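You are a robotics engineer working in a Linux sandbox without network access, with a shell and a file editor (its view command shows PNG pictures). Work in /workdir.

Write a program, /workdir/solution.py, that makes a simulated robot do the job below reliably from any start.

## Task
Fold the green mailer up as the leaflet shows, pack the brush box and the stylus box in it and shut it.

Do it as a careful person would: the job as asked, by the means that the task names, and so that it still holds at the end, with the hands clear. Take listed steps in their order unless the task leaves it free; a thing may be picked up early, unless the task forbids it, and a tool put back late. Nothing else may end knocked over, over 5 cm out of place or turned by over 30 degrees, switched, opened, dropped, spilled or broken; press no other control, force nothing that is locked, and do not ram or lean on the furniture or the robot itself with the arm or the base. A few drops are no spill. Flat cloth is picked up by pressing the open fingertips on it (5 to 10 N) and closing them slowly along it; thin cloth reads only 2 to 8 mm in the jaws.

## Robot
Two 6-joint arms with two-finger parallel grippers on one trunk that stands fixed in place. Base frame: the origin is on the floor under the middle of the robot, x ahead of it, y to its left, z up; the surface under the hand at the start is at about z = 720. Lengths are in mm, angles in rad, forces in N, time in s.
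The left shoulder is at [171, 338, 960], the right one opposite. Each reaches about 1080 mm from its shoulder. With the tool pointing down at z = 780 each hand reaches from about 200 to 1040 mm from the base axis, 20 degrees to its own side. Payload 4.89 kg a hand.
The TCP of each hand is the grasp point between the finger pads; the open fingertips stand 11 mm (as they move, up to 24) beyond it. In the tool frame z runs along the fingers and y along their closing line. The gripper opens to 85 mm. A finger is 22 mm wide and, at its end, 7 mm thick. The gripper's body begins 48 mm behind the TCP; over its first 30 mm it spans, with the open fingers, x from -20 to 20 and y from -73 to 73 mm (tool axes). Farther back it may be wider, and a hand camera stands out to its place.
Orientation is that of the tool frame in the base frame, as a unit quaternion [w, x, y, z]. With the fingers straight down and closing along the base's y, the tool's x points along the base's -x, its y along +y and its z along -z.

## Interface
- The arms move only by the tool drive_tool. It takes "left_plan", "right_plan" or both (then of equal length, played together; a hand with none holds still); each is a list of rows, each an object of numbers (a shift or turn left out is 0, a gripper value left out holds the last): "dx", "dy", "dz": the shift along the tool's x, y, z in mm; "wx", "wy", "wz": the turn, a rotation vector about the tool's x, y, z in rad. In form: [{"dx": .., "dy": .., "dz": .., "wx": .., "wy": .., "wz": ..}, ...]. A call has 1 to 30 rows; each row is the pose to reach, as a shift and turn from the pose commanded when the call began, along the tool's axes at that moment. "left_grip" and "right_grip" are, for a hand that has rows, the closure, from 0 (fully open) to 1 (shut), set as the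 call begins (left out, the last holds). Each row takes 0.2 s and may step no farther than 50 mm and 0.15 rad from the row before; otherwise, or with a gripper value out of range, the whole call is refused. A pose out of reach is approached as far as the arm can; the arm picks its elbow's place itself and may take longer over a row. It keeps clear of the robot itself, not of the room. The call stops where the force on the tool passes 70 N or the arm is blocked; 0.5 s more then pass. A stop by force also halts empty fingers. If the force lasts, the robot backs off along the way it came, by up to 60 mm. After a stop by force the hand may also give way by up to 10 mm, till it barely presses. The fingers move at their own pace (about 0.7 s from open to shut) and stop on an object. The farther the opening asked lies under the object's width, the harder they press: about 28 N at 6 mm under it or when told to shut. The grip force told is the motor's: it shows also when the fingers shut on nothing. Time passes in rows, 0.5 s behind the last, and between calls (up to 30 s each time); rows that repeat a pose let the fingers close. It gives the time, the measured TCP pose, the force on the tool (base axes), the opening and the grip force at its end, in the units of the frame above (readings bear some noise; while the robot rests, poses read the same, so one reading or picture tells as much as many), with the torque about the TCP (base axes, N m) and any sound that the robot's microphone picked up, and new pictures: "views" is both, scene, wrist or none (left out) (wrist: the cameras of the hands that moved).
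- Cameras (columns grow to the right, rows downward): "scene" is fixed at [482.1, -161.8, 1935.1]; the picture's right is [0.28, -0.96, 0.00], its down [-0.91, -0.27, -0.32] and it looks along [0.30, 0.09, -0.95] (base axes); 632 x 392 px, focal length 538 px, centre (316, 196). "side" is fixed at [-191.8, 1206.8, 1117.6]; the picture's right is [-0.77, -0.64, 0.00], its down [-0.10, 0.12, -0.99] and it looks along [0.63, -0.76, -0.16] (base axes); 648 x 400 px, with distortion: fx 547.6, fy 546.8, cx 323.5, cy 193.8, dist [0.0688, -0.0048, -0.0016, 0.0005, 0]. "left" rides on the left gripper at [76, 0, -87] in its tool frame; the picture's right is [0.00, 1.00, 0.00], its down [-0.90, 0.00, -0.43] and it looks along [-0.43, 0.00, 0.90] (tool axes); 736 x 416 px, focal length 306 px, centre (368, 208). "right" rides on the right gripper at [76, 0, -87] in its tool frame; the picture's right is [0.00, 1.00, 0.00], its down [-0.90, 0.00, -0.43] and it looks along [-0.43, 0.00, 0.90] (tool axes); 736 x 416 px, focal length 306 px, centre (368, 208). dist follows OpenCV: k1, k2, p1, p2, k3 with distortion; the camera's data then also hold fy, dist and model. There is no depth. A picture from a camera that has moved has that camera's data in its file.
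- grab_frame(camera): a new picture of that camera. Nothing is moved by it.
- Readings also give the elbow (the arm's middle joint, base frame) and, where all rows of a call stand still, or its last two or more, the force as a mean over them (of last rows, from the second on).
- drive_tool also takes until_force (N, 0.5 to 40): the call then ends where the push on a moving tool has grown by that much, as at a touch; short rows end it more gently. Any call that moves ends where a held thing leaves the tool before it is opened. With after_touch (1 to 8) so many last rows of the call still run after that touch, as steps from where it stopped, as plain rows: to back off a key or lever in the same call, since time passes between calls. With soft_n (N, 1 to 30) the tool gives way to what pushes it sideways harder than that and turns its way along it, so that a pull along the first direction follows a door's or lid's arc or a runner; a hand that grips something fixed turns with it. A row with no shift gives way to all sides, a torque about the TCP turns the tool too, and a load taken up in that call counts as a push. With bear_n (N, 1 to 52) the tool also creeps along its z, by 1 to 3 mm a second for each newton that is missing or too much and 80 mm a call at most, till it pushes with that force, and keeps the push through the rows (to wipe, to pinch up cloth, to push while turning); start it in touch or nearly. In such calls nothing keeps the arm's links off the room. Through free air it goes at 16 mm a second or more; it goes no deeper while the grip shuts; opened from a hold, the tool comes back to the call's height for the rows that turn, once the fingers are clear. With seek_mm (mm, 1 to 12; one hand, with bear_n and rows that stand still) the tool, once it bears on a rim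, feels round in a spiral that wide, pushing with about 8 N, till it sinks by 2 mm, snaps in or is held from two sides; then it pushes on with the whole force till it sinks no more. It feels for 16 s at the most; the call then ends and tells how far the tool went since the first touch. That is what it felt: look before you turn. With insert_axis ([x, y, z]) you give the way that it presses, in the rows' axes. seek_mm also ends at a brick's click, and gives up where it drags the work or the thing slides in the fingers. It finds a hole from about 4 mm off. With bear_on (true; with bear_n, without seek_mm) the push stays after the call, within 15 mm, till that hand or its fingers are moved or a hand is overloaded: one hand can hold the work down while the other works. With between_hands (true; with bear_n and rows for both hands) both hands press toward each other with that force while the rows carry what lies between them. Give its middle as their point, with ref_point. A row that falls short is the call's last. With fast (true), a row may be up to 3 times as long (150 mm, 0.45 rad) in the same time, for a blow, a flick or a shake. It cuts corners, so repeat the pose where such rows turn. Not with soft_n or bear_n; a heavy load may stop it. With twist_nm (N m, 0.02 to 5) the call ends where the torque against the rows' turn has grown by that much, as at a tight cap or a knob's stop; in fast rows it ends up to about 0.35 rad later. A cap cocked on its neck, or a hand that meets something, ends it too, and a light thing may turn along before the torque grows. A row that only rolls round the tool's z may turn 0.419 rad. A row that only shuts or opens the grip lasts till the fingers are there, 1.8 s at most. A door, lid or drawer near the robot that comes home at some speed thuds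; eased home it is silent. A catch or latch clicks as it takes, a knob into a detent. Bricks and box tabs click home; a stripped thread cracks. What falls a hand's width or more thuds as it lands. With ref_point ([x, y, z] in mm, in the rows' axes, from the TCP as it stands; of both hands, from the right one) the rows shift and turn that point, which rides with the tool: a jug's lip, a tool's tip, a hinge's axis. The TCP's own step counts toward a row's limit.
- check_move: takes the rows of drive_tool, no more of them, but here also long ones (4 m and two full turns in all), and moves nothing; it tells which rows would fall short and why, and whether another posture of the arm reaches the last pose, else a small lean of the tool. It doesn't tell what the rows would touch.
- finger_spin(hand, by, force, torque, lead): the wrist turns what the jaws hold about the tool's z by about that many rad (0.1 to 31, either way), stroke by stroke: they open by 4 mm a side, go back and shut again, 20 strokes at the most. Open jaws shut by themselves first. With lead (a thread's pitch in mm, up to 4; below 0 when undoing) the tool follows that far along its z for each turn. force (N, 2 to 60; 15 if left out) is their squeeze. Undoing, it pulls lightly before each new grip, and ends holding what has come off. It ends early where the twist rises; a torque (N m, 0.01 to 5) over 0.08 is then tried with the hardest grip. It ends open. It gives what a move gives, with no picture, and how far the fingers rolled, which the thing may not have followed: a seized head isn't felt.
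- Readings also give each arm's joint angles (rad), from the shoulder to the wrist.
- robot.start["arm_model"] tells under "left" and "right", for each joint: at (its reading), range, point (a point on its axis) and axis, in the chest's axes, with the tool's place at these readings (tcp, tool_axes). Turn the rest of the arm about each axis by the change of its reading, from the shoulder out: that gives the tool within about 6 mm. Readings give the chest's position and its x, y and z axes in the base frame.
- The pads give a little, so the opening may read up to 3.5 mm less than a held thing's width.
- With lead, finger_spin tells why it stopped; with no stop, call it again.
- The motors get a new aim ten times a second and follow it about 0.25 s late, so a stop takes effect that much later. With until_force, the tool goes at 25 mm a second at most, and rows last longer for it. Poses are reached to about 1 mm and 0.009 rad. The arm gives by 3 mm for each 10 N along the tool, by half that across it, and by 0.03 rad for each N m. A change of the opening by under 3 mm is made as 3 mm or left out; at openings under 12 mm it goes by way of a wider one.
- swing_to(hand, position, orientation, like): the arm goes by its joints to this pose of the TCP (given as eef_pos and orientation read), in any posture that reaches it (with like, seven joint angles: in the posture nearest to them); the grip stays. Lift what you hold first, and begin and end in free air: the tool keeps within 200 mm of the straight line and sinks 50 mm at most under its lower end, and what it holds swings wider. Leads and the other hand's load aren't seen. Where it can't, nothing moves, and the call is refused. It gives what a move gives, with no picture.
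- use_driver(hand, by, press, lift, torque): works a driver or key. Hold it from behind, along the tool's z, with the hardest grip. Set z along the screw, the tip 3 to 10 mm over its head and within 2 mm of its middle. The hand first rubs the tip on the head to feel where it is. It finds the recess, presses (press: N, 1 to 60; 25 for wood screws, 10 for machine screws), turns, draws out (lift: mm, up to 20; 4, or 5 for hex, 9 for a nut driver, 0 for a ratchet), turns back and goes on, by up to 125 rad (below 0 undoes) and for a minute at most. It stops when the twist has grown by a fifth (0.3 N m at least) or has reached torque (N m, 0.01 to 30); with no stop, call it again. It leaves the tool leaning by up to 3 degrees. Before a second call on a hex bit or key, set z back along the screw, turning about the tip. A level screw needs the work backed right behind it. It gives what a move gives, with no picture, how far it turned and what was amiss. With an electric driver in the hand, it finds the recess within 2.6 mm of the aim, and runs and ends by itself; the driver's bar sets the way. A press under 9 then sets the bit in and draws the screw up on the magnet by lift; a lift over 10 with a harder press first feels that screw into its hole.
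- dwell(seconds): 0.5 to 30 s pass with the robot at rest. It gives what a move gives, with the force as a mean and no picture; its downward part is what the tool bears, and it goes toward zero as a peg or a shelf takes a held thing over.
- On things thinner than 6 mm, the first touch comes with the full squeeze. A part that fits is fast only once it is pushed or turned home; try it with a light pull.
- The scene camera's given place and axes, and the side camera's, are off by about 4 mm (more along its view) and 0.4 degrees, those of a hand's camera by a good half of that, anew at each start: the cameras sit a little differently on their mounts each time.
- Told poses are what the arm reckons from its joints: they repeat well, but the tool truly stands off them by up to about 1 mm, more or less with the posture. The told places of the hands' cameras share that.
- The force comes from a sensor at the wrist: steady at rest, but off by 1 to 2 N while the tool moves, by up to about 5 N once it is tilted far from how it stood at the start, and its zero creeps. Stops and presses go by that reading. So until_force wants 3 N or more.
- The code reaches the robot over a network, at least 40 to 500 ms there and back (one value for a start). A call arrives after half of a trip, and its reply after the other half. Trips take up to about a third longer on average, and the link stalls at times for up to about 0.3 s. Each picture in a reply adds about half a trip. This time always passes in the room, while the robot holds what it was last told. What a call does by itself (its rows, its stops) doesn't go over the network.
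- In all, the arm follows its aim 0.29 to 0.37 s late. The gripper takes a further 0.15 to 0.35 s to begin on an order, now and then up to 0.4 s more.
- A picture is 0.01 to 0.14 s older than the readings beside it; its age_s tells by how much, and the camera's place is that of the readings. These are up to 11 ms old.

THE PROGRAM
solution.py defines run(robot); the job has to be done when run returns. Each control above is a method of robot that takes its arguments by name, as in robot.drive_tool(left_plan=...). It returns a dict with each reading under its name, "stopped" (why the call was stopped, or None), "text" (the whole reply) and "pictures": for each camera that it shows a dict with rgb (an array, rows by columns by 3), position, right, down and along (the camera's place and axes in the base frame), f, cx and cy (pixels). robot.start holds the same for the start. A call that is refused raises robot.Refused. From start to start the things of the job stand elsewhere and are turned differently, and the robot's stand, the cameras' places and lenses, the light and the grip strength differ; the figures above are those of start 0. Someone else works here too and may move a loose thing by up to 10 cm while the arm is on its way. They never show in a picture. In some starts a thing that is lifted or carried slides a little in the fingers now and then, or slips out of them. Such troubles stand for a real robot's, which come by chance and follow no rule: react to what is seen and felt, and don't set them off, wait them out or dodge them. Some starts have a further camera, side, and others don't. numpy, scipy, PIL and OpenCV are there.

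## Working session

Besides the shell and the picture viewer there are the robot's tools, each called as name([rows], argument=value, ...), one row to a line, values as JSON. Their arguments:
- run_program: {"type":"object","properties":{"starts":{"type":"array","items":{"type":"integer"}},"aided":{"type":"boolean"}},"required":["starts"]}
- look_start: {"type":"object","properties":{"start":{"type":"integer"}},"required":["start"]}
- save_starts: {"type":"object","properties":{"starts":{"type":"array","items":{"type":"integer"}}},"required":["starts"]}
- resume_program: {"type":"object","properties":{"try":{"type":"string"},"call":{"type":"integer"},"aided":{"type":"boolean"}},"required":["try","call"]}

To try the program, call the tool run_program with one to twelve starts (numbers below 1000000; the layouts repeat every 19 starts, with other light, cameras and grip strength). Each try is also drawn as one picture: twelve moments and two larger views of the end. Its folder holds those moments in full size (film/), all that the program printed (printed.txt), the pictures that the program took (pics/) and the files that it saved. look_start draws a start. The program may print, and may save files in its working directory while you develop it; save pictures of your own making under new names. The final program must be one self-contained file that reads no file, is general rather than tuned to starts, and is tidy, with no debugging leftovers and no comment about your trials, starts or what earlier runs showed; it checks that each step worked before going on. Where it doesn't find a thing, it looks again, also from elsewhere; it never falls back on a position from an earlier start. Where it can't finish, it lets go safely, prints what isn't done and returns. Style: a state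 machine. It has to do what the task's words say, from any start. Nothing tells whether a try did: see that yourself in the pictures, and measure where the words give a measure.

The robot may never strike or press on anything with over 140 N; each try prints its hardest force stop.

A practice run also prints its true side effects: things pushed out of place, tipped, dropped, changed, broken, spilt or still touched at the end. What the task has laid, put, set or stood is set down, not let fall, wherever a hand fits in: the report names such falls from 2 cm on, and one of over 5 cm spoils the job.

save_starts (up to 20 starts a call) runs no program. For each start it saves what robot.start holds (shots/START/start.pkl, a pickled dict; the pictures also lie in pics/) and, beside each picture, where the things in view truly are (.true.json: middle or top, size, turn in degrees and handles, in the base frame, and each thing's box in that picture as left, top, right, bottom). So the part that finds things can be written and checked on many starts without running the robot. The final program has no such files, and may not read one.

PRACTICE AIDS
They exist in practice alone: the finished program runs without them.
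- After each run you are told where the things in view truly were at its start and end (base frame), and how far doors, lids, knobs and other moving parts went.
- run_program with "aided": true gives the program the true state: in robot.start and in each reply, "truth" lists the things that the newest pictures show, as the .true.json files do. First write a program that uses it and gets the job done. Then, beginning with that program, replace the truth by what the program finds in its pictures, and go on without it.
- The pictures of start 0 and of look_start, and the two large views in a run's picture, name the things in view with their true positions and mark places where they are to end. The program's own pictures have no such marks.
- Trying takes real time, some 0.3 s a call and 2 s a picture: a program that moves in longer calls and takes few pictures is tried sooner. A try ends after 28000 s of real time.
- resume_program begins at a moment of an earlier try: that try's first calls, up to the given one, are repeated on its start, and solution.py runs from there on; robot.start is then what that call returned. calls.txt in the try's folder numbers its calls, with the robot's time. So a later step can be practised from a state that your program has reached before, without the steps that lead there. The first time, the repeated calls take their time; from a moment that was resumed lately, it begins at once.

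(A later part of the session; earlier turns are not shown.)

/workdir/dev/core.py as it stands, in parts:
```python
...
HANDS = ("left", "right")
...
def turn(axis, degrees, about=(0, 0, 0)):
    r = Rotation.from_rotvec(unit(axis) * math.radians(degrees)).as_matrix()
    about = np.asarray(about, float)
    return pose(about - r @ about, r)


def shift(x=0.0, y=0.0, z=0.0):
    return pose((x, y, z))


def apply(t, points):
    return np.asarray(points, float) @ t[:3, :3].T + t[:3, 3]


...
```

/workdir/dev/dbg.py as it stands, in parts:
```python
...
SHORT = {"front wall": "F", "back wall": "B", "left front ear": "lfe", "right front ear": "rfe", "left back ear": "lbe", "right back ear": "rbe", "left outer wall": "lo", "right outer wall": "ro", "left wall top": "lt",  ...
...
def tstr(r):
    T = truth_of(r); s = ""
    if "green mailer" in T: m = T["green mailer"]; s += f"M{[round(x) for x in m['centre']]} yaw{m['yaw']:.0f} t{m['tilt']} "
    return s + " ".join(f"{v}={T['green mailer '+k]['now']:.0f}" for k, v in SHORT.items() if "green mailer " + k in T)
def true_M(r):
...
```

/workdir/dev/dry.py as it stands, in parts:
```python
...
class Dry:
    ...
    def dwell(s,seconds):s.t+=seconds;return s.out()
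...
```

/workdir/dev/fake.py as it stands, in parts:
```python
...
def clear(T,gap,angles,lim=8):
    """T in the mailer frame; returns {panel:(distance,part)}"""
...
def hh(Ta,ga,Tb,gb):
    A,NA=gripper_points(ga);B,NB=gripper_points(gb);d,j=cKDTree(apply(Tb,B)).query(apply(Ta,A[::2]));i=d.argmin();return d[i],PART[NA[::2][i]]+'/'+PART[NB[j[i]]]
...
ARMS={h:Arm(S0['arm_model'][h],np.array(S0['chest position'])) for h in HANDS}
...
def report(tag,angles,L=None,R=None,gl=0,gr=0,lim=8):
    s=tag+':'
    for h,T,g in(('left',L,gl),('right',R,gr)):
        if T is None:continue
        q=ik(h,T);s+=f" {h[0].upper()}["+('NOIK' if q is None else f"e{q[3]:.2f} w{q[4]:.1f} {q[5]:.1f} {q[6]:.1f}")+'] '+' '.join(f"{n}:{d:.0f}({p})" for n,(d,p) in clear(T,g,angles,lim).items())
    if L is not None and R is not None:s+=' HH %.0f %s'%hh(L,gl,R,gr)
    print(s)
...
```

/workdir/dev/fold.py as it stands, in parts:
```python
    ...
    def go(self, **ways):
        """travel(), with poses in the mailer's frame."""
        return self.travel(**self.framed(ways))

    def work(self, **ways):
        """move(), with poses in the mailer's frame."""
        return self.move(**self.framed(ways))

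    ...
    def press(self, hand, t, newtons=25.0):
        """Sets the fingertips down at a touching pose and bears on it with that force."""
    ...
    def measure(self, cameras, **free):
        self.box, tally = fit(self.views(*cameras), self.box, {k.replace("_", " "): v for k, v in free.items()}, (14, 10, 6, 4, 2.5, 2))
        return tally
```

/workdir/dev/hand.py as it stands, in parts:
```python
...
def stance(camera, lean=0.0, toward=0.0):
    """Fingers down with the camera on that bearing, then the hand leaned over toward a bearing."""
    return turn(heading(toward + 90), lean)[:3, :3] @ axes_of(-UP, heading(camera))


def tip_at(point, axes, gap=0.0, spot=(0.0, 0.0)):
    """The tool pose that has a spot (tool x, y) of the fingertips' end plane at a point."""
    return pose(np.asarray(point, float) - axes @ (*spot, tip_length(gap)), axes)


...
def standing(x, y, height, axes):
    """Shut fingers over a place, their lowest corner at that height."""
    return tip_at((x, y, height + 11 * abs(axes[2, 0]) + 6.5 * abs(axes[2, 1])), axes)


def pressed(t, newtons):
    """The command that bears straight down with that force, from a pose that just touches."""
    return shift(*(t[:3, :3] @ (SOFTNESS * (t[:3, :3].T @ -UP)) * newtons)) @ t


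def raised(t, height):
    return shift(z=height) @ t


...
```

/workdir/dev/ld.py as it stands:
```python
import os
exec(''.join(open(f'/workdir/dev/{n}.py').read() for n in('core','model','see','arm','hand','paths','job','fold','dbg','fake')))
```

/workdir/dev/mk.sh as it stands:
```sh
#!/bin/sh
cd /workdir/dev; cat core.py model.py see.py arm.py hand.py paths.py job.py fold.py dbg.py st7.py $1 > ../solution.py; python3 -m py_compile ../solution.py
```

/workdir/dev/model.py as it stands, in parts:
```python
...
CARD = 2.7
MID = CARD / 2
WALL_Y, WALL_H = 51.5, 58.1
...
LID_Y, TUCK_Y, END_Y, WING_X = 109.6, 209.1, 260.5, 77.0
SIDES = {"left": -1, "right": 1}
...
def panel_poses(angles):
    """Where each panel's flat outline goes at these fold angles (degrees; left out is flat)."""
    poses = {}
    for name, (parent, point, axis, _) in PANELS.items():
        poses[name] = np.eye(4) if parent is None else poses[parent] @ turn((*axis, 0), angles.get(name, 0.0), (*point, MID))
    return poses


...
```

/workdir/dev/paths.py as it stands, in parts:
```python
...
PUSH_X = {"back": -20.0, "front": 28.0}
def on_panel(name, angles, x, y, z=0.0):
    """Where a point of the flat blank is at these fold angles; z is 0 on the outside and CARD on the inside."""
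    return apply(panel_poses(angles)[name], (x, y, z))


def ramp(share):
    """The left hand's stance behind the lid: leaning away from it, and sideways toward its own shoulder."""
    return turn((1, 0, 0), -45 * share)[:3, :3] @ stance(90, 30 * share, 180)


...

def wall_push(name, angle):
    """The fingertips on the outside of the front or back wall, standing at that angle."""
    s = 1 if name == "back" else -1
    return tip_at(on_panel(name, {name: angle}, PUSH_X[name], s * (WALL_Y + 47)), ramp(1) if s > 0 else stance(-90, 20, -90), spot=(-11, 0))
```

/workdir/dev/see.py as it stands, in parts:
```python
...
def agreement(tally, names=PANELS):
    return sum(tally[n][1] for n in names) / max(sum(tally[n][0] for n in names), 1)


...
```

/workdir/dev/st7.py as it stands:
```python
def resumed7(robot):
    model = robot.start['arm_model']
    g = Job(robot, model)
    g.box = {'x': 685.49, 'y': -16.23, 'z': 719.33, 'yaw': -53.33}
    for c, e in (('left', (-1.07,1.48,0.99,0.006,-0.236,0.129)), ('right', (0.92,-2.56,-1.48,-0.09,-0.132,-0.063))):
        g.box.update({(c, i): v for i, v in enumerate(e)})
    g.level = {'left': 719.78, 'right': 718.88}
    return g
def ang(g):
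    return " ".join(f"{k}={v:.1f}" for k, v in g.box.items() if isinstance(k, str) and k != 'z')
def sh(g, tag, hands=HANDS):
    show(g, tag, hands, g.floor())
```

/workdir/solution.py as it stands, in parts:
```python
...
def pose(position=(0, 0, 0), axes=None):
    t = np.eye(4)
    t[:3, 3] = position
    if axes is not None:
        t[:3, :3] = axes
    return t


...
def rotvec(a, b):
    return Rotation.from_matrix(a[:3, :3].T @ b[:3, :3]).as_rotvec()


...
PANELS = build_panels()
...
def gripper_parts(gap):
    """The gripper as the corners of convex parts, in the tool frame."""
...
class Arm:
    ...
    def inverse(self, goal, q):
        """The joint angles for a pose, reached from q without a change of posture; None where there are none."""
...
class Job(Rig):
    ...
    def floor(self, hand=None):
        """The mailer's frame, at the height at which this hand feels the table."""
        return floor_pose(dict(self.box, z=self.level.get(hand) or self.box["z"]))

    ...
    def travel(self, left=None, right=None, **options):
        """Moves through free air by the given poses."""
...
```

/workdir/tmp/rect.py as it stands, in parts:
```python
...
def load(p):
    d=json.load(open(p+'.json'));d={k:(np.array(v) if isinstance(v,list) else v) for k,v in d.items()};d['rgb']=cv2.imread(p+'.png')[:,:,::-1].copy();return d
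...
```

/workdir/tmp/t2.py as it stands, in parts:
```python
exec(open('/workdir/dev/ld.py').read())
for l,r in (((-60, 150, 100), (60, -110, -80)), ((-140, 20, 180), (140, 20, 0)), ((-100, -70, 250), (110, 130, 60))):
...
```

resume_program(try="011_start7", call=26, aided=true)

```text
start 7: the program ran to its end; ended at 127 s after 13 calls; force stops 0; side effects: post box is still touched; picture: runs/012_start7/film.png
truly, at the start (base frame, mm): green mailer middle [826.0, -2.0, 721.0], turned 91.0 degrees; brush box middle [947.0, -244.0, 729.0], turned 63.0 degrees; green mailer inside top [822.0, -2.0, 723.0], turned 91.0 degrees; stylus box middle [931.0, 276.0, 729.0], turned -68.0 degrees; green mailer left lid wing middle [667.0, -102.0, 721.0], turned to 0.0 degrees (shut 90.0, open 0.0); green mailer left inner wall middle [828.0, -183.0, 721.0], turned to -0.0 degrees (shut 90.0, open 0.0); green mailer left back ear middle [748.0, -110.0, 721.0], turned to 0.0 degrees (shut 90.0, open 0.0); green mailer left wall top middle [827.0, -152.0, 721.0], turned to -0.0 degrees (shut 90.0, open 0.0); green mailer left outer wall middle [827.0, -119.0, 721.0], turned to -0.0 degrees (shut 90.0, open 0.0); green mailer right lid wing middle [665.0, 94.0, 721.0], turned to 0.0 degrees (shut 90.0, open 0.0); green mailer right inner wall middle [823.0, 180.0, 721.0], turned to -0.0 degrees (shut 90.0, open 0.0); green mailer lid middle [666.0, -4.0, 721.0], turned to -0.0 degrees (shut 90.0, open 0.0); green mailer right back ear middle [745.0, 105.0, 721.0], turned to 0.0 degrees (shut 90.0, open 0.0); green mailer tuck flap middle [591.0, -5.0, 721.0], turned to -0.0 degrees (shut 90.0, open 0.0); green mailer right wall top middle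 [824.0, 148.0, 721.0], turned to -0.0 degrees (shut 90.0, open 0.0); green mailer back wall middle [745.0, -3.0, 721.0], turned to -0.0 degrees (shut 90.0, open 0.0)
truly, at the end (base frame, mm): green mailer middle [687.0, -15.0, 721.0], turned -53.0 degrees; brush box middle [947.0, -244.0, 729.0], turned 63.0 degrees; green mailer inside top [690.0, -12.0, 723.0], turned -53.0 degrees; stylus box middle [931.0, 276.0, 729.0], turned -68.0 degrees; green mailer front wall middle [623.0, -63.0, 722.0], turned to 0.0 degrees (shut 90.0, open 0.0); green mailer back wall middle [734.0, 20.0, 750.0], turned to 75.7 degrees (shut 90.0, open 0.0); green mailer lid middle [746.0, 29.0, 827.0], turned to 5.4 degrees (shut 90.0, open 0.0); green mailer left back ear middle [669.0, 106.0, 748.0], turned to 0.1 degrees (shut 90.0, open 0.0); green mailer left lid wing middle [687.0, 108.0, 827.0], turned to 0.0 degrees (shut 90.0, open 0.0); green mailer left front ear middle [559.0, 24.0, 722.0], turned to 0.0 degrees (shut 90.0, open 0.0); green mailer left outer wall middle [617.0, 79.0, 722.0], turned to 0.0 degrees (shut 90.0, open 0.0); green mailer right front ear middle [688.0, -148.0, 722.0], turned to 0.0 degrees (shut 90.0, open 0.0); green mailer left wall top middle [597.0, 105.0, 722.0], turned to 0.0 degrees (shut 90.0, open 0.0); green mailer tuck flap middle [755.0, 36.0, 901.0], turned to 1.2 degrees (shut 90.0, open 0.0); green mailer right outer wall middle [757.0, -109.0, 722.0], turned to 0.0 degrees (shut 90.0, open 0.0); green mailer right back ear middle [798.0, -66.0, 748.0], turned to 0.2 degrees (shut 90.0, open 0.0)
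truly, parts that move: green mailer left lid wing turns from 90 (shut) to 0 (open) degrees: 0 at the start, 0 to 0 on the way, 0 at the end; green mailer left inner wall turns from 90 (shut) to 0 (open) degrees: -0 at the start, -0 to -0 on the way, 0 at the end; green mailer left back ear turns from 90 (shut) to 0 (open) degrees: 0 at the start, 0 to 0.1 on the way, 0.1 at the end; green mailer left wall top turns from 90 (shut) to 0 (open) degrees: -0 at the start, -0 to -0 on the way, 0 at the end; green mailer left outer wall turns from 90 (shut) to 0 (open) degrees: -0 at the start, -0 to -0 on the way, 0 at the end; green mailer right lid wing turns from 90 (shut) to 0 (open) degrees: 0 at the start, 0 to 0 on the way, 0 at the end; green mailer right inner wall turns from 90 (shut) to 0 (open) degrees: -0 at the start, -0 to -0 on the way, 0 at the end; green mailer lid turns from 90 (shut) to 0 (open) degrees: -0 at the start, -0 to 20.2 on the way, 5.4 at the end
[81] back50: L p[-20.   90.2  29.2] f[-2.8  1.6  1.6] g0.0
      M[687, -15, 721] yaw-53 t0 F=0 B=61 lfe=0 rfe=0 lbe=0 lo=0 ro=0 lt=0 lid=7 tuck=1 lw=0 rw=0
[98] back45: L p[-20.1  93.4  26.7] f[-2.4  2.   1.4] g0.0
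      M[687, -15, 721] yaw-53 t0 F=0 B=59 lfe=0 rfe=0 lbe=0 lo=0 ro=0 lt=0 lid=7 tuck=1 lw=0 rw=0
[100] to 70: L p[-20.1  76.5  37.5] f[-3.4  3.4  0.5] g0.0
[102] to 80: L p[-20.1  68.9  40.1] f[-2.5  3.7  1.2] g0.0
[104] to 90: L p[-19.8  61.1  40.7] f[-2.5  4.1  1.8] g0.0
[106] to 100: L p[-19.9  52.9  40.1] f[-3.3  4.2  1.5] g0.0
[108] to 110: L p[-20.3  44.9  38.2] f[-3.   5.3  0.8] g0.0
[110] to 120: L p[-20.7  38.3  35.5] f[-2.4  5.   2.1] g0.0
[112] to 130: L p[-20.7  32.1  31.5] f[-3.5  8.   3.3] g0.0
[122] dwell: L p[-20.7  32.   31.5] f[-3.5  7.6  3.2] g0.0
[124] at: L p[-20.7  32.   31.5] f[-3.6  7.9  3.2] g0.0
      M[687, -15, 721] yaw-53 t0 F=0 B=131 lfe=0 rfe=0 lbe=0 rbe=0 lo=0 lt=0 lid=2 tuck=1 lw=0 rw=0
[126] back: L p[-19.7  90.5  29. ] f[-2.7  1.6  1.3] g0.0
      M[687, -15, 721] yaw-53 t0 F=0 B=76 lfe=0 rfe=0 lbe=0 rbe=0 lo=0 ro=0 lt=0 lid=5 tuck=1 lw=0
```

```bash
cd /workdir/dev; cat > e4.py <<'EOF'
def run(robot):
    g = resumed7(robot)
    away = shift(y=55) @ wall_push('back', 55)
    def out(a, tag):
        g.work(left=[wall_push('back', b) for b in range(a, 54, -10)] + [away], rest=4, views='wrist'); sh(g, tag, ['left'])
    def push(a, wait):
        g.work(left=[wall_push('back', b) for b in list(range(55, a, 10)) + [a]], step=12, rest=2, views='wrist'); sh(g, f'at {a}', ['left'])
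        if wait: g.last = robot.dwell(seconds=wait); sh(g, 'dwell', ['left'])
    out(65, 'rest')
    push(120, 0); out(120, 'rest')
    push(120, 30); out(120, 'rest')
    push(125, 0); out(125, 'rest')
    push(125, 30); out(125, 'rest')
    g.last = robot.dwell(seconds=20); g.work(left=away, views='wrist'); sh(g, 'later', ['left'])
EOF
python3 - <<'EOF'
s=open('dbg.py').read()
s=s.replace("""for k, v in SHORT.items() if "green mailer " + k in T)""","""for k, v in SHORT.items() if "green mailer " + k in T and abs(T['green mailer '+k]['now']) > 0.7)""")
open('dbg.py','w').write(s)
EOF
./mk.sh e4.py; python3 dry.py
```

```text
dry ok 10 calls 116 s
```

resume_program(try="011_start7", call=26, aided=true)

```text
start 7: the program ran to its end; ended at 193 s after 13 calls; force stops 0; side effects: post box is still touched; picture: runs/013_start7/film.png
truly, at the start (base frame, mm): green mailer middle [826.0, -2.0, 721.0], turned 91.0 degrees; brush box middle [947.0, -244.0, 729.0], turned 63.0 degrees; green mailer inside top [822.0, -2.0, 723.0], turned 91.0 degrees; stylus box middle [931.0, 276.0, 729.0], turned -68.0 degrees; green mailer left lid wing middle [667.0, -102.0, 721.0], turned to 0.0 degrees (shut 90.0, open 0.0); green mailer left inner wall middle [828.0, -183.0, 721.0], turned to -0.0 degrees (shut 90.0, open 0.0); green mailer left back ear middle [748.0, -110.0, 721.0], turned to 0.0 degrees (shut 90.0, open 0.0); green mailer left wall top middle [827.0, -152.0, 721.0], turned to -0.0 degrees (shut 90.0, open 0.0); green mailer left outer wall middle [827.0, -119.0, 721.0], turned to -0.0 degrees (shut 90.0, open 0.0); green mailer right lid wing middle [665.0, 94.0, 721.0], turned to 0.0 degrees (shut 90.0, open 0.0);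 green mailer right inner wall middle [823.0, 180.0, 721.0], turned to -0.0 degrees (shut 90.0, open 0.0); green mailer lid middle [666.0, -4.0, 721.0], turned to -0.0 degrees (shut 90.0, open 0.0); green mailer right back ear middle [745.0, 105.0, 721.0], turned to 0.0 degrees (shut 90.0, open 0.0); green mailer tuck flap middle [591.0, -5.0, 721.0], turned to -0.0 degrees (shut 90.0, open 0.0); green mailer right wall top middle [824.0, 148.0, 721.0], turned to -0.0 degrees (shut 90.0, open 0.0); green mailer back wall middle [745.0, -3.0, 721.0], turned to -0.0 degrees (shut 90.0, open 0.0)
truly, at the end (base frame, mm): green mailer middle [687.0, -14.0, 721.0], turned -53.0 degrees; brush box middle [947.0, -244.0, 729.0], turned 63.0 degrees; green mailer inside top [691.0, -12.0, 723.0], turned -53.0 degrees; stylus box middle [931.0, 276.0, 729.0], turned -68.0 degrees; green mailer front wall middle [623.0, -62.0, 722.0], turned to 0.0 degrees (shut 90.0, open 0.0); green mailer left front ear middle [560.0, 24.0, 722.0], turned to 0.0 degrees (shut 90.0, open 0.0); green mailer back wall middle [735.0, 21.0, 750.0], turned to 73.9 degrees (shut 90.0, open 0.0); green mailer lid middle [748.0, 31.0, 826.0], turned to 6.1 degrees (shut 90.0, open 0.0); green mailer left outer wall middle [617.0, 80.0, 722.0], turned to 0.0 degrees (shut 90.0, open 0.0); green mailer left lid wing middle [690.0, 110.0, 827.0], turned to 0.0 degrees (shut 90.0, open 0.0); green mailer left back ear middle [670.0, 107.0, 748.0], turned to 0.1 degrees (shut 90.0, open 0.0); green mailer right front ear middle [688.0, -148.0, 722.0], turned to 0.0 degrees (shut 90.0, open 0.0); green mailer left wall top middle [598.0, 106.0, 722.0], turned to 0.0 degrees (shut 90.0, open 0.0); green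 mailer right outer wall middle [758.0, -109.0, 722.0], turned to 0.0 degrees (shut 90.0, open 0.0); green mailer tuck flap middle [759.0, 39.0, 901.0], turned to 1.2 degrees (shut 90.0, open 0.0); green mailer right back ear middle [799.0, -65.0, 748.0], turned to 0.2 degrees (shut 90.0, open 0.0)
truly, parts that move: green mailer left lid wing turns from 90 (shut) to 0 (open) degrees: 0 at the start, 0 to 0 on the way, 0 at the end; green mailer left inner wall turns from 90 (shut) to 0 (open) degrees: -0 at the start, -0 to -0 on the way, -0 at the end; green mailer left back ear turns from 90 (shut) to 0 (open) degrees: 0 at the start, 0 to 0.1 on the way, 0.1 at the end; green mailer left wall top turns from 90 (shut) to 0 (open) degrees: -0 at the start, -0 to -0 on the way, 0 at the end; green mailer left outer wall turns from 90 (shut) to 0 (open) degrees: -0 at the start, -0 to -0 on the way, 0 at the end; green mailer right lid wing turns from 90 (shut) to 0 (open) degrees: 0 at the start, 0 to 0 on the way, 0 at the end; green mailer right inner wall turns from 90 (shut) to 0 (open) degrees: -0 at the start, -0 to -0 on the way, -0 at the end; green mailer lid turns from 90 (shut) to 0 (open) degrees: -0 at the start, -0 to 6.9 on the way, 6.1 at the end
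[81] rest: L p[-20.2 141.9  31.5] f[-2.6  1.3  1.4] g0.0
      M[687, -15, 721] yaw-53 t0 B=59 lid=7 tuck=1
[85] at 120: L p[-20.1  37.4  35.7] f[-2.2  5.   1.5] g0.0
      M[687, -15, 721] yaw-53 t0 B=123 lid=7 tuck=1
[88] rest: L p[-20.2 141.6  31.7] f[-2.4  1.4  1.1] g0.0
      M[687, -15, 721] yaw-53 t0 B=63 lid=7 tuck=1
[92] at 120: L p[-20.3  37.6  35.8] f[-3.6  5.3  1.6] g0.0
      M[687, -15, 721] yaw-53 t0 B=123 lid=7 tuck=1
[122] dwell: L p[-20.1  37.5  35.7] f[-3.3  5.2  1.6] g0.0
[126] rest: L p[-20.  142.   31.6] f[-2.7  2.   0.9] g0.0
      M[687, -15, 721] yaw-53 t0 B=71 lid=7 tuck=1
[129] at 125: L p[-20.4  34.3  33.9] f[-2.   5.1  1.9] g0.0
      M[687, -15, 721] yaw-53 t0 B=128 lid=7 tuck=1
[133] rest: L p[-20.  141.8  31.9] f[-3.   1.2  0.9] g0.0
      M[687, -15, 721] yaw-53 t0 B=72 lid=7 tuck=1
[137] at 125: L p[-20.3  33.8  34.1] f[-3.   5.2  1.5] g0.0
      M[687, -15, 721] yaw-53 t0 B=128 lid=6 tuck=1
[167] dwell: L p[-20.6  34.   33.9] f[-2.4  4.2  3.2] g0.0
[171] rest: L p[-20.1 142.   31.8] f[-2.9  1.4  1.2] g0.0
      M[687, -15, 721] yaw-53 t0 B=74 lid=6 tuck=1
[192] later: L p[-20.  142.1  31.9] f[-2.9  1.6  1.3] g0.0
      M[687, -14, 721] yaw-53 t0 B=74 lid=6 tuck=1
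```

```bash
cd /workdir; cut -c1-120 runs/008_start7/printed.txt; cut -c1-120 runs/007_start7/printed.txt; tail -14 runs/008_start7/calls.txt
```

```text
[110] fold 45: R p[  27.5 -106.4   36.7] f[ -1.6 -12.1   4.2] g0.0
      M[743, -3, 721] yaw87 t0 F=42 B=0 lfe=0 rfe=0 lbe=0 rbe=0 lo=0 ro=0 rt=0 ri=0 lid=-0 rw=0
[112] back: R p[  27.7 -118.1   14.1] f[-1.2 -9.6  2.8] g0.0
      M[743, -3, 721] yaw87 t0 F=16 B=0 lfe=0 rfe=0 lbe=0 rbe=0 lo=0 ro=0 rt=0 ri=0 lid=-0 rw=0
[115] fold 70: R p[ 28.4 -82.4  45.5] f[-0.3 -4.2  0.9] g0.0
      M[743, -3, 721] yaw87 t0 F=71 B=0 lfe=0 rfe=0 lbe=0 rbe=0 lo=0 ro=0 rt=0 ri=0 lid=-0 lw=0 rw=0
[118] back: R p[  28.8 -110.8   21.3] f[-0.2 -0.1 -0.1] g0.0
      M[743, -3, 721] yaw87 t0 F=34 B=0 lfe=0 rfe=0 lbe=0 rbe=0 lo=0 ro=0 rt=0 ri=0 lid=-0 rw=0
[122] fold 90: R p[ 28.9 -62.   45.5] f[-0.1 -4.6 -0.1] g0.0
      M[743, -3, 721] yaw87 t0 F=92 B=0 lfe=0 rfe=0 lbe=0 rbe=0 lo=0 ro=0 rt=0 ri=0 lid=-0 lw=0 rw=0
[124] back: R p[ 28.6 -98.1  36.7] f[ 0.2 -0.6  0.1] g0.0
      M[743, -3, 721] yaw87 t0 F=53 B=0 lfe=0 rfe=0 lbe=0 rbe=0 lo=0 ro=0 rt=0 ri=0 lid=-0 lw=0 rw=0
[128] fold 110: R p[ 29.  -46.3  46.5] f[-0.  -3.3  0.6] g0.0
      M[743, -3, 721] yaw87 t0 F=111 B=0 lfe=0 rfe=0 lbe=0 rbe=0 lo=0 ro=0 rt=0 ri=0 lid=-0 lw=0 rw=0
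[131] back: R p[ 29.1 -80.6  45. ] f[-0.4 -0.2 -0.3] g0.0
      M[743, -3, 721] yaw87 t0 F=73 B=0 lfe=0 rfe=0 lbe=0 rbe=0 lo=0 ro=0 rt=0 ri=0 lid=-0 lw=0 rw=0
[135] fold 130: R p[ 29.  -33.1  39.9] f[-0.9 -4.7  3.5] g0.0
      M[743, -3, 721] yaw87 t0 F=129 B=0 lfe=0 rfe=0 lbe=0 rbe=0 lo=0 ro=0 rt=0 ri=0 lid=-0 rw=0
[138] back: R p[ 29.  -61.3  45.1] f[-0.7 -0.9 -0.1] g0.0
      M[743, -3, 721] yaw87 t0 F=93 B=0 lfe=0 rfe=0 lbe=0 rbe=0 lo=0 ro=0 rt=0 ri=0 lid=-0 lw=0 rw=0
[159] wait: R p[ 28.9 -61.3  45.5] f[-0.5 -1.4 -0.9] g0.0
      M[743, -3, 721] yaw87 t0 F=94 B=0 lfe=0 rfe=0 lbe=0 rbe=0 lo=0 ro=0 rt=0 ri=0 lid=-0 lw=0 rw=0
[99] e: L p[27.5 24.   7.8] f[ 1.7  4.3 25.5] g0.0 R p[  28.5 -127.7   -0.3] f[-0.9 -0.3  2.2] g0.0
[102] edge: L p[27.5 24.   7.8] f[ 1.7  4.1 25.8] g0.0 R p[  27.6 -120.4   -0.5] f[ 0.2 -7.6  0.3] g0.0
[103] lift 0.3 4: L p[27.5 24.   7.8] f[ 1.6  4.8 26. ] g0.0 R p[  27.7 -120.4    2.9] f[  0.3 -10.7  -1.3] g0.0
      M[743, -3, 721] yaw87 t0 F=4 B=0 lfe=0 rfe=0 lbe=0 rbe=0 lo=0 ro=0 rt=0 ri=0 lid=-0 rw=0
[104] lift 1 9: L p[27.5 24.   7.8] f[ 1.6  4.9 25.9] g0.0 R p[  27.8 -119.7    8.2] f[ 0.4 -9.7 -1.8] g0.0
      M[743, -3, 721] yaw87 t0 F=10 B=0 lfe=0 rfe=0 lbe=0 rbe=0 lo=0 ro=0 rt=0 ri=0 lid=-0 rw=0
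[106] lift 2.2 15: L p[27.5 24.2  7.8] f[ 2.   5.5 26.1] g0.0 R p[  27.4 -118.3   13.4] f[-0.1 -9.8 -2.7] g0.0
      M[743, -3, 722] yaw87 t0 F=15 B=0 lfe=0 rfe=0 lbe=0 rbe=0 lo=0 ro=0 rt=0 ri=0 lid=-0 rw=0
[108] lift 4.5 22: L p[27.5 24.3  7.8] f[ 2.   5.6 26.2] g0.0 R p[  27.5 -115.9   21.2] f[ 0.4 -8.8 -1.4] g0.0
      M[743, -3, 721] yaw87 t0 F=23 B=0 lfe=0 rfe=0 lbe=0 rbe=0 lo=0 ro=0 rt=0 ri=0 lid=-0 rw=0
51 106.0 s drive_tool
52 107.7 s drive_tool
53 109.7 s drive_tool
54 111.9 s drive_tool
55 115.2 s drive_tool
56 118.1 s drive_tool
57 121.7 s drive_tool
58 124.5 s drive_tool
59 128.2 s drive_tool
60 131.0 s drive_tool
61 134.7 s drive_tool
62 137.5 s drive_tool
63 158.2 s dwell
64 159.1 s drive_tool
```

```bash
cd /workdir/dev; python3 - <<'EOF'
s=open('paths.py').read()
s=s[:s.index('def wall_push')]+'''def wall_push(name, angle):
    """The fingertips on the outside of the front or back wall, standing at that angle."""
    s = 1 if name == "back" else -1
    share = np.clip((165 - angle) / 45, 0, 1)
    return tip_at(on_panel(name, {name: angle}, PUSH_X[name], s * (WALL_Y + 47)), ramp(share) if s > 0 else stance(-90, 30 * share, -90), spot=(-11, 0))


FLAP_GAP = 62.0


def flap_hold(side):
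    """Open fingers standing on a flat side flap."""
    s = SIDES[side]
    return tip_at((s * 180, 0, CARD), stance(90 - 90 * s, 15, 90 - 90 * s), FLAP_GAP, (11, 0))
'''
open('paths.py','w').write(s)
s=open('hand.py').read()
s=s.replace('''def pressed(''','''def closure(gap):
    return float(np.clip(1 - gap / 85, 0, 1))


def pressed(''')
open('hand.py','w').write(s)
EOF
cat > /workdir/tmp/t3.py <<'EOF'
exec(open('/workdir/dev/ld.py').read())
for a in (75,90,110,125,140,155,165):
    report(str(a),dict(back=a,lid=5),wall_push('back',a),flap_hold('right'),0,FLAP_GAP,lim=12)
for a in (50,75,90,110,125,140,155,165):
    report(str(a),dict(back=88,lid=5,front=a),flap_hold('left'),wall_push('front',a),FLAP_GAP,0,lim=12)
for c,l,t in ((180,30,205),(180,35,200),(-90,30,180),(-120,30,200)):
  for a in (0,70,120):
    report(f'{c,l,t} {a}',dict(back=88,lid=5,front=a),standing(20,10,CARD,stance(c,l,t)),wall_push('front',max(a,70)),0,0,lim=12)
EOF
python3 /workdir/tmp/t3.py
```

```text
75: L[e1.35 w2.0 0.7 -2.4] back:0(pad) lid:5(pad) left wing:8(block) R[e1.20 w2.0 1.3 -2.1] table:3(pad) right top:8(pad) right inner:0(pad) HH 175 back/block
90: L[e1.38 w2.1 0.7 -2.4] back:0(pad) lid:8(pad) R[e1.20 w2.0 1.3 -2.1] table:3(pad) right top:8(pad) right inner:0(pad) HH 171 back/block
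110: L[e1.42 w2.1 0.7 -2.3] back:0(back+pad) lid:10(pad) R[e1.20 w2.0 1.3 -2.1] table:3(pad) right top:8(pad) right inner:0(pad) right wing:12(block) HH 168 back/block
125: L[e1.43 w2.1 0.8 -2.3] back:0(pad) lid:11(pad) R[e1.20 w2.0 1.3 -2.1] table:3(pad) right top:8(pad) right inner:0(pad) HH 163 link/block
140: L[e1.42 w2.2 1.1 -2.3] back:0(pad) lid:11(pad) R[e1.20 w2.0 1.3 -2.1] table:3(pad) right top:8(pad) right inner:0(pad) HH 133 link/block
155: L[e1.39 w2.2 1.4 -2.2] back:0(pad) lid:11(pad) R[e1.20 w2.0 1.3 -2.1] table:3(pad) right top:8(pad) right inner:0(pad) HH 108 link/block
165: L[e1.36 w2.2 1.6 -2.1] back:0(pad) lid:11(pad) R[e1.20 w2.0 1.3 -2.1] table:3(pad) right top:8(pad) right inner:0(pad) HH 97 link/block
50: L[e2.04 w2.9 1.4 -0.7] table:3(pad) left top:8(pad) left inner:0(pad) R[e2.09 w3.2 1.4 -0.3] front:0(back+pad) HH 154 block/link
75: L[e2.04 w2.9 1.4 -0.7] table:3(pad) left top:8(pad) left inner:0(pad) R[e2.04 w3.2 1.4 -0.3] front:0(pad) HH 141 block/link
90: L[e2.04 w2.9 1.4 -0.7] table:3(pad) left top:8(pad) left inner:0(pad) R[e2.01 w3.2 1.4 -0.3] front:0(pad) HH 133 block/link
110: L[e2.04 w2.9 1.4 -0.7] table:3(pad) left top:8(pad) left inner:0(pad) R[e1.96 w3.1 1.4 -0.3] front:0(pad) HH 124 block/link
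125: L[e2.04 w2.9 1.4 -0.7] table:3(pad) left top:8(pad) left inner:0(pad) R[e1.89 w3.0 1.4 -0.3] front:0(pad) HH 116 block/link
140: L[e2.04 w2.9 1.4 -0.7] table:3(pad) left top:8(pad) left inner:0(pad) R[e1.74 w2.7 1.5 -0.3] front:0(pad) HH 108 block/link
155: L[e2.04 w2.9 1.4 -0.7] table:3(pad) left top:8(pad) left inner:0(pad) R[e1.58 w2.5 1.5 -0.3] front:0(pad) HH 104 block/link
165: L[e2.04 w2.9 1.4 -0.7] table:3(pad) left top:8(pad) left inner:0(pad) R[e1.45 w2.3 1.6 -0.3] front:0(pad) lid:5(block) tuck:5(block) HH 105 block/link
(180, 30, 205) 0: L[e1.66 w3.1 1.5 -0.5] table:3(pad) floor:0(pad) lid:0(link) R[e2.05 w3.2 1.4 -0.3]  HH 27 link/foll
(180, 30, 205) 70: L[e1.66 w3.1 1.5 -0.5] table:3(pad) floor:0(pad) front:12(link) lid:0(link) R[e2.05 w3.2 1.4 -0.3] front:0(pad) HH 27 link/foll
(180, 30, 205) 120: L[e1.66 w3.1 1.5 -0.5] table:3(pad) floor:0(pad) front:0(foll+link) lid:0(link) left front ear:9(cam) R[e1.93 w3.1 1.4 -0.3] front:0(pad) HH 4 block/block
(180, 35, 200) 0: L[e1.71 w3.2 1.5 -0.5] table:3(pad) floor:0(pad) lid:0(link) R[e2.05 w3.2 1.4 -0.3]  HH 33 link/foll
(180, 35, 200) 70: L[e1.71 w3.2 1.5 -0.5] table:3(pad) floor:0(pad) front:10(link) lid:0(link) R[e2.05 w3.2 1.4 -0.3] front:0(pad) HH 33 link/foll
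(180, 35, 200) 120: L[e1.71 w3.2 1.5 -0.5] table:3(pad) floor:0(pad) front:0(foll+link) lid:0(link) left front ear:3(cam) R[e1.93 w3.1 1.4 -0.3] front:0(pad) HH 14 palm/link
(-90, 30, 180) 0: L[e1.65 w3.0 1.3 1.0] table:3(pad) floor:0(pad) lid:0(block+body) tuck:0(body) left wing:2(body) R[e2.05 w3.2 1.4 -0.3]  HH 17 cam/link
(-90, 30, 180) 70: L[e1.65 w3.0 1.3 1.0] table:3(pad) floor:0(pad) lid:0(block+body) tuck:0(body) left wing:2(body) R[e2.05 w3.2 1.4 -0.3] front:0(pad) HH 17 cam/link
(-90, 30, 180) 120: L[e1.65 w3.0 1.3 1.0] table:3(pad) floor:0(pad) front:11(inlink) lid:0(block+body) tuck:0(body) left wing:2(body) R[e1.93 w3.1 1.4 -0.3] front:0(pad) HH 1 cam/link
(-120, 30, 200) 0: L[e1.67 w3.1 1.5 0.5] table:3(pad) floor:0(pad) lid:0(block) tuck:6(block) R[e2.05 w3.2 1.4 -0.3]  HH 43 link/inlink
(-120, 30, 200) 70: L[e1.67 w3.1 1.5 0.5] table:3(pad) floor:0(pad) front:9(cam) lid:0(block) tuck:6(block) left front ear:12(cam) R[e2.05 w3.2 1.4 -0.3] front:0(pad) HH 43 link/inlink
(-120, 30, 200) 120: L[e1.67 w3.1 1.5 0.5] table:3(pad) floor:0(pad) front:0(foll) lid:0(block) tuck:6(block) R[e1.93 w3.1 1.4 -0.3] front:0(pad) HH 8 link/inlink
```

```bash
cd /workdir/dev; cat > paths.py <<'EOF'


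# ---------------------------------------------------------------- fingertip paths, in the mailer's frame

BACK_X, FRONT_X = -20.0, 28.0
FLAP_GAP = 62.0
LEADING = (-11, 0)


def on_panel(name, angles, x, y, z=0.0):
    """Where a point of the flat blank is at these fold angles; z is 0 on the outside and CARD on the inside."""
    return apply(panel_poses(angles)[name], (x, y, z))


def sweep(first, last, step=8.0):
    return np.linspace(first, last, 2 + int(abs(last - first) // step))


def ramp(share):
    """The left hand's stance behind the lid: leaning away from it, and sideways toward its own shoulder."""
    return turn((1, 0, 0), -45 * share)[:3, :3] @ stance(90, 30 * share, 180)


def lid_lift():
    """Shut fingers lift the tuck flap's edge by friction, get under it and slide down to the back wall."""
    way = [tip_at((BACK_X, END_Y + play, -0.5), ramp(0), spot=LEADING) for play in (7, -2.5)]
    for angle in (1, 2, 4, 6, 9, 12, 15, 18, 21):
        share = np.clip((angle - 4) / 16, 0, 1)
        edge = on_panel("tuck", dict(back=angle, lid=0.8 * angle, tuck=0.33 * angle), BACK_X, END_Y - 2.5, MID)
        way.append(tip_at(edge, ramp(share), spot=LEADING) @ shift(z=1.8 + 14 * share))
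    for angle, y, bend in ((30, 215, 15), (42, 175, 13), (55, 140, 10), (66, 118, 7)):
        way.append(tip_at(on_panel("lid", dict(back=angle, lid=bend), BACK_X, y), ramp(1), spot=LEADING))
    return way


def front_lift():
    """Shut fingers lift the front wall's edge by friction and get under it."""
    way = [tip_at((FRONT_X, -LID_Y - play, -0.5), stance(-90), spot=LEADING) for play in (7, -2.5)]
    for angle in (4, 9, 15, 22, 30, 40, 50):
        share = np.clip((angle - 15) / 35, 0, 1)
        edge = on_panel("front", dict(front=angle), FRONT_X, -LID_Y + 2.5 * (1 - share), MID)
        way.append(tip_at(edge, stance(-90, 30 * share, -90), spot=LEADING) @ shift(z=1.8 + 9 * share))
    return way


def wall_push(name, angle):
    """The fingertips on the outside of the front or back wall, standing at that angle."""
    share = np.clip((165 - angle) / 45, 0, 1)
    if name == "back":
        return tip_at(on_panel(name, {name: angle}, BACK_X, WALL_Y + 47), ramp(share), spot=LEADING)
    return tip_at(on_panel(name, {name: angle}, FRONT_X, -WALL_Y - 47), stance(-90, 35 * share, -90), spot=LEADING)


def flap_hold(side):
    """Open fingers standing on a flat side flap."""
    s = SIDES[side]
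    return tip_at((s * 180, 0, CARD), stance(90 - 90 * s, 15, 90 - 90 * s), FLAP_GAP, (11, 0))
EOF
cat > /workdir/tmp/t3.py <<'EOF'
exec(open('/workdir/dev/ld.py').read())
H=standing(FRONT_X,22,CARD,stance(180,22,150))
for i,w in enumerate(front_lift()):
    report(str(i),dict(back=70,lid=5,front=(0,0,4,9,15,22,30,40,50)[i]),H,w,lim=6)
for a in (60,75,90,105):
    report(str(a),dict(back=70,lid=5,front=a),H,wall_push('front',a),0,0,lim=12)
for a in (45,75,90,110,125,140,155,165):
    report(str(a),dict(back=88,lid=5,front=a),wall_push('front',a),flap_hold('right'),0,FLAP_GAP,lim=12)
EOF
python3 /workdir/tmp/t3.py
```

```text
0: L[e1.41 w2.5 1.2 -0.6] table:3(pad) floor:0(pad) back:0(link) lid:0(link+palm) tuck:0(wrist) R[e1.83 w2.5 1.6 -0.3] table:-0(pad) HH 46 link/block
1: L[e1.41 w2.5 1.2 -0.6] table:3(pad) floor:0(pad) back:0(link) lid:0(link+palm) tuck:0(wrist) R[e1.80 w2.5 1.6 -0.3] table:-0(pad) front:0(pad) HH 37 link/block
2: L[e1.41 w2.5 1.2 -0.6] table:3(pad) floor:0(pad) back:0(link) lid:0(link+palm) tuck:0(wrist) R[e1.80 w2.5 1.6 -0.3] table:3(pad) front:0(pad) HH 37 link/block
3: L[e1.41 w2.5 1.2 -0.6] table:3(pad) floor:0(pad) back:0(link) lid:0(link+palm) tuck:0(wrist) R[e1.80 w2.5 1.6 -0.3] front:0(pad) HH 38 link/block
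4: L[e1.41 w2.5 1.2 -0.6] table:3(pad) floor:0(pad) back:0(link) lid:0(link+palm) tuck:0(wrist) R[e1.79 w2.4 1.6 -0.3] front:0(pad) HH 39 link/block
5: L[e1.41 w2.5 1.2 -0.6] table:3(pad) floor:0(pad) back:0(link) lid:0(link+palm) tuck:0(wrist) R[e1.88 w2.6 1.5 -0.3] front:0(pad) HH 52 link/block
6: L[e1.41 w2.5 1.2 -0.6] table:3(pad) floor:0(pad) back:0(link) lid:0(link+palm) tuck:0(wrist) R[e1.95 w2.8 1.5 -0.3] front:0(pad) HH 65 link/block
7: L[e1.41 w2.5 1.2 -0.6] table:3(pad) floor:0(pad) back:0(link) lid:0(link+palm) tuck:0(wrist) R[e2.04 w3.0 1.4 -0.3] front:0(back+pad) HH 78 link/block
8: L[e1.41 w2.5 1.2 -0.6] table:3(pad) floor:0(pad) back:0(link) lid:0(link+palm) tuck:0(wrist) R[e2.09 w3.2 1.4 -0.3] front:0(back+pad) HH 81 link/inlink
60: L[e1.41 w2.5 1.2 -0.6] table:3(pad) floor:0(pad) back:0(link) lid:0(link+palm) tuck:0(wrist) R[e2.11 w3.4 1.4 -0.3] front:0(pad) HH 77 link/inlink
75: L[e1.41 w2.5 1.2 -0.6] table:3(pad) floor:0(pad) back:0(link) lid:0(link+palm) tuck:0(wrist) R[e2.08 w3.3 1.4 -0.3] front:0(pad) HH 65 link/inlink
90: L[e1.41 w2.5 1.2 -0.6] table:3(pad) floor:0(pad) back:0(link) lid:0(link+palm) tuck:0(wrist) R[e2.05 w3.3 1.4 -0.3] front:0(pad) HH 53 link/inlink
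105: L[e1.41 w2.5 1.2 -0.6] table:3(pad) floor:0(pad) back:0(link) lid:0(link+palm) tuck:0(wrist) R[e2.01 w3.3 1.4 -0.3] front:0(pad) HH 42 link/inlink
45: L[e1.37 w2.4 2.2 1.3] front:0(back+pad) R[e1.20 w2.0 1.3 -2.1] table:3(pad) right top:8(pad) right inner:0(pad) HH 120 link/link
75: L[e1.37 w2.4 2.2 1.3] front:0(pad) R[e1.20 w2.0 1.3 -2.1] table:3(pad) right top:8(pad) right inner:0(pad) HH 110 link/link
90: L[e1.37 w2.4 2.2 1.3] front:0(pad) R[e1.20 w2.0 1.3 -2.1] table:3(pad) right top:8(pad) right inner:0(pad) HH 101 link/block
110: L[e1.36 w2.5 2.2 1.3] front:0(pad) R[e1.20 w2.0 1.3 -2.1] table:3(pad) right top:8(pad) right inner:0(pad) HH 88 link/block
125: L[e1.35 w2.4 2.1 1.2] front:0(pad) R[e1.20 w2.0 1.3 -2.1] table:3(pad) right top:8(pad) right inner:0(pad) HH 75 link/block
140: L[e1.32 w2.3 1.9 1.2] front:0(pad) R[e1.20 w2.0 1.3 -2.1] table:3(pad) right top:8(pad) right inner:0(pad) HH 58 link/block
155: L[e1.26 w2.2 1.7 1.1] front:0(pad) R[e1.20 w2.0 1.3 -2.1] table:3(pad) right top:8(pad) right inner:0(pad) HH 49 link/block
165: L[e1.22 w2.1 1.6 1.1] front:0(pad) lid:5(block) tuck:5(block) R[e1.20 w2.0 1.3 -2.1] table:3(pad) right top:8(pad) right inner:0(pad) HH 50 link/block
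```

```bash
cd /workdir/dev; python3 - <<'EOF'
s=open('paths.py').read()
a=s.index('def wall_push');b=s.index('def flap_hold')
s=s[:a]+'''def wall_push(name, angle, x=BACK_X):
    """The fingertips on the outside of the front or back wall, standing at that angle."""
    share = np.clip((170 - angle) / 48, 0, 1)
    if name == "back":
        return tip_at(on_panel(name, {name: angle}, x, WALL_Y + 47), ramp(share), spot=LEADING)
    return tip_at(on_panel(name, {name: angle}, x, -WALL_Y - 47), stance(-90, 5 + 30 * share, -90), spot=LEADING)


'''+s[b:]
open('paths.py','w').write(s)
EOF
cat > e4.py <<'EOF'
def run(robot):
    g = resumed7(robot)
    H = standing(BACK_X, -24, CARD, stance(0, 48, -90))
    W = lid_lift()
    g.go(left=[raised(W[0], 100), raised(W[0], 8)], right=[raised(H, 100), raised(H, 20)])
    g.press('right', H)
    g.work(left=W[:2], step=4, rest=2); sh(g, 'push')
    g.work(left=W[2:4], step=4)
    g.work(left=W[4:] + [wall_push('back', a) for a in sweep(75, 110, 12)], step=30, rest=1, views='wrist'); sh(g, 'over', ['left'])
    robot.dwell(seconds=6)
    away = shift(y=60) @ wall_push('back', 55)
    g.work(left=[wall_push('back', a) for a in (100, 80, 60)] + [away], rest=2, views='wrist'); sh(g, 'rest', ['left'])
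    g.box.update(back=60)
    t = g.measure(('left',), back=10, lid=8, tuck=8); print(ang(g), agreement(t))
    # front lift
    H2 = standing(FRONT_X, 0, CARD, stance(180, 20, 185)); W = front_lift()
    g.go(right=[raised(H, 30), shift(y=-60) @ raised(H, 60), raised(W[0], 60), raised(W[0], 8)],
         left=[shift(-130, 40, 20) @ away, tip_at((-190, 120, 130), stance(150)), tip_at((-120, -10, 130), stance(180)), raised(H2, 60)])
    g.press('left', H2)
    g.work(right=W[:2], step=4, rest=2); sh(g, 'push')
    g.work(right=W[2:] + [wall_push('front', a, FRONT_X) for a in sweep(60, 90)], step=8, rest=1, views='wrist'); sh(g, 'front', ['right'])
    robot.dwell(seconds=6)
    g.work(right=[wall_push('front', a, FRONT_X) for a in (70, 50)] + [shift(y=-50) @ wall_push('front', 50, FRONT_X)], rest=2, views='wrist'); sh(g, 'rest', ['right'])
    # flap hold
    H3 = flap_hold('right')
    g.go(right=[tip_at((120, -150, 100), stance(-45)), raised(H3, 80), raised(H3, 50), raised(H3, 20), raised(H3, 20)], right_grip=closure(FLAP_GAP),
         left=[shift(y=-20) @ raised(H2, 70), tip_at((-120, -10, 130), stance(180)), tip_at((-190, 120, 130), stance(150)), shift(-130, 40, 20) @ away, away])
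    g.press('right', H3); sh(g, 'flap')
    for a, wait in ((140, 0), (140, 3), (140, 3), (140, 8), (150, 10)):
        g.work(left=[wall_push('back', b) for b in sweep(55, a, 12)], step=20, rest=1, views='wrist'); sh(g, f'over {a}', ['left'])
        if wait: robot.dwell(seconds=wait)
        g.work(left=[wall_push('back', b) for b in sweep(a, 60, 15)[1:]] + [away], rest=2, views='both'); sh(g, 'rest', [])
        g.box.update(back=0.56 * a, front=50)
        t = g.measure(HANDS, x=2, y=2, yaw=1, back=10, lid=8, tuck=8, front=15); print(ang(g), agreement(t))
EOF
./mk.sh e4.py; python3 dry.py
```

```text
Traceback (most recent call last):
  File "/workdir/dev/dry.py", line 40, in <module>
    with contextlib.redirect_stdout(sys.stdout if len(sys.argv)>2 else io.StringIO()):ns['run'](d)
                                                                                      ~~~~~~~~~^^^
  File "/workdir/solution.py", line 754, in run
    g.press('left', H2)
    ~~~~~~~^^^^^^^^^^^^
  File "/workdir/solution.py", line 687, in press
    raise Trouble("the %s hand finds nothing firm to hold down" % hand)
<run_path>.Trouble: the left hand finds nothing firm to hold down
```

```bash
cd /workdir/dev; cat > dry.py <<'EOF'
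# kinematic dry run of solution.py: catches code errors, row limits, unreachable rows and near misses in travel()
import sys,pickle,io,contextlib
exec(open('/workdir/solution.py').read())
exec(open('/workdir/dev/fake.py').read())
R=Rotation
S=pickle.load(open(f'/workdir/shots/{os.environ.get("ST",7) if "os" in globals() else 7}/start.pkl','rb'))
err=lambda *a:sys.stderr.write(' '.join(map(str,a))+'\n')
def fit(views,state,free,reaches=None):return dict(state),{n:(10,10) for n in PANELS}
CUR=[None,None]
_tr=Job.travel
def _travel(s,*a,**k):
    import traceback
    CUR[:]=s,[f.lineno for f in traceback.extract_stack() if f.name not in('go','_travel','<module>')][-1]
    try:return _tr(s,*a,**k)
    finally:CUR[0]=None
Job.travel=_travel
class Dry:
    class Refused(Exception):pass
    def __init__(s):
        s.start=S;s.r=dict(S);s.t=0;s.n=0
        s.arms=ARMS
        s.q={h:np.array(S[h+'_joint angles']) for h in s.arms}
        s.T={h:pose(S[h+'_eef_pos'],R.from_quat(np.roll(S[h+'_orientation'],-1)).as_matrix()) for h in s.arms}
        for h in s.T:s.r[h+'_finger_gap']=0.
    def out(s,**k):
        r=dict(s.r,time_s=s.t,stopped=None,text='',pictures={});r.update(k)
        for h,T in s.T.items():
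            r[h+'_eef_pos']=list(T[:3,3]);r[h+'_orientation']=list(np.roll(R.from_matrix(T[:3,:3]).as_quat(),1));r[h+'_joint angles']=list(s.q[h])
            low=apply(T,gripper_parts(r[h+'_finger_gap'])[0])[:,2].min()
            r[h+'_wrist_force']=[0,0,max(0,722-low)*3.2]
        return r
    def drive_tool(s,**k):
        s.n+=1;n=0;log={}
        for h in s.T:
            rows=k.get(h+'_plan')
            if not rows:continue
            assert 1<=len(rows)<=30 and n in(0,len(rows));n=len(rows);a=s.T[h];p=a;bad=0;log[h]=[]
            if h+'_grip' in k:assert 0<=k[h+'_grip']<=1;s.r[h+'_finger_gap']=85*(1-k[h+'_grip'])
            for w in rows:
                b=a@pose([w.get(x,0) for x in('dx','dy','dz')],R.from_rotvec([w.get(x,0) for x in('wx','wy','wz')]).as_matrix())
                assert np.linalg.norm(b[:3,3]-p[:3,3])<=50 and np.linalg.norm(rotvec(p,b))<=.15
                q=s.arms[h].inverse(b,s.q[h]);p=b;log[h].append(b)
                if q is None:bad+=1
                else:s.q[h]=q
            if bad:err(f'call {s.n} {h}: {bad}/{n} rows out of reach, end {p[:3,3].round()} q {s.q[h].round(1)}')
            s.T[h]=p
        if CUR[0]:
            g=CUR[0];Mi=np.linalg.inv(g.floor());worst={}
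            for i in range(n):
                P={h:Mi@(log[h][i] if h in log else s.T[h]) for h in s.T};gp={h:s.r[h+'_finger_gap'] for h in s.T}
                for h in log:
                    for nm,(d,part) in clear(P[h],gp[h],g.box,5).items():
                        if nm not in('table','floor') or d<0:worst[h,nm]=min(worst.get((h,nm),(99,)),(round(d),part,i))
                if np.linalg.norm(P['left'][:3,3]-P['right'][:3,3])<330:
                    d,part=hh(P['left'],gp['left'],P['right'],gp['right'])
                    if d<20:worst['HH']=min(worst.get('HH',(99,)),(round(d),part,i))
            if worst:err(f'call {s.n} line {CUR[1]} rows {n}:',worst)
        s.t+=.2*n+.9
        return s.out(stopped='touch' if 'until_force' in k else None)
    def grab_frame(s,camera):return s.out(pictures={camera:S['pictures'][camera]})
    def dwell(s,seconds):s.t+=seconds;return s.out()
d=Dry()
with contextlib.redirect_stdout(sys.stdout if len(sys.argv)>1 else io.StringIO()):run(d)
print('dry ok',d.n,'calls',round(d.t),'s')
EOF
sed -i 's/    H3 = flap_hold/    g.box.update(front=50); H3 = flap_hold/' e4.py; ./mk.sh e4.py; time python3 dry.py
```

```text
dry ok 28 calls 125 scall 9 line 752 rows 3: {'HH': (7, 'link/block', 2)}

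real	0m5.489s
user	0m5.456s
sys	0m0.164s
```

```bash
cd /workdir/dev; python3 - <<'EOF'
s=open('e4.py').read()
s=s.replace("raised(W[0], 60), raised(W[0], 8)],\n         left=[shift(-130","shift(y=-40) @ raised(W[0], 60), shift(y=-30) @ raised(W[0], 8)],\n         left=[shift(-130")
s=s.replace("g.work(right=W[:2], step=4, rest=2)","g.work(right=raised(W[0], 8)); g.work(right=W[:2], step=4, rest=2)")
open('e4.py','w').write(s)
EOF
./mk.sh e4.py; python3 dry.py
```

```text
dry ok 29 calls 126 s
```

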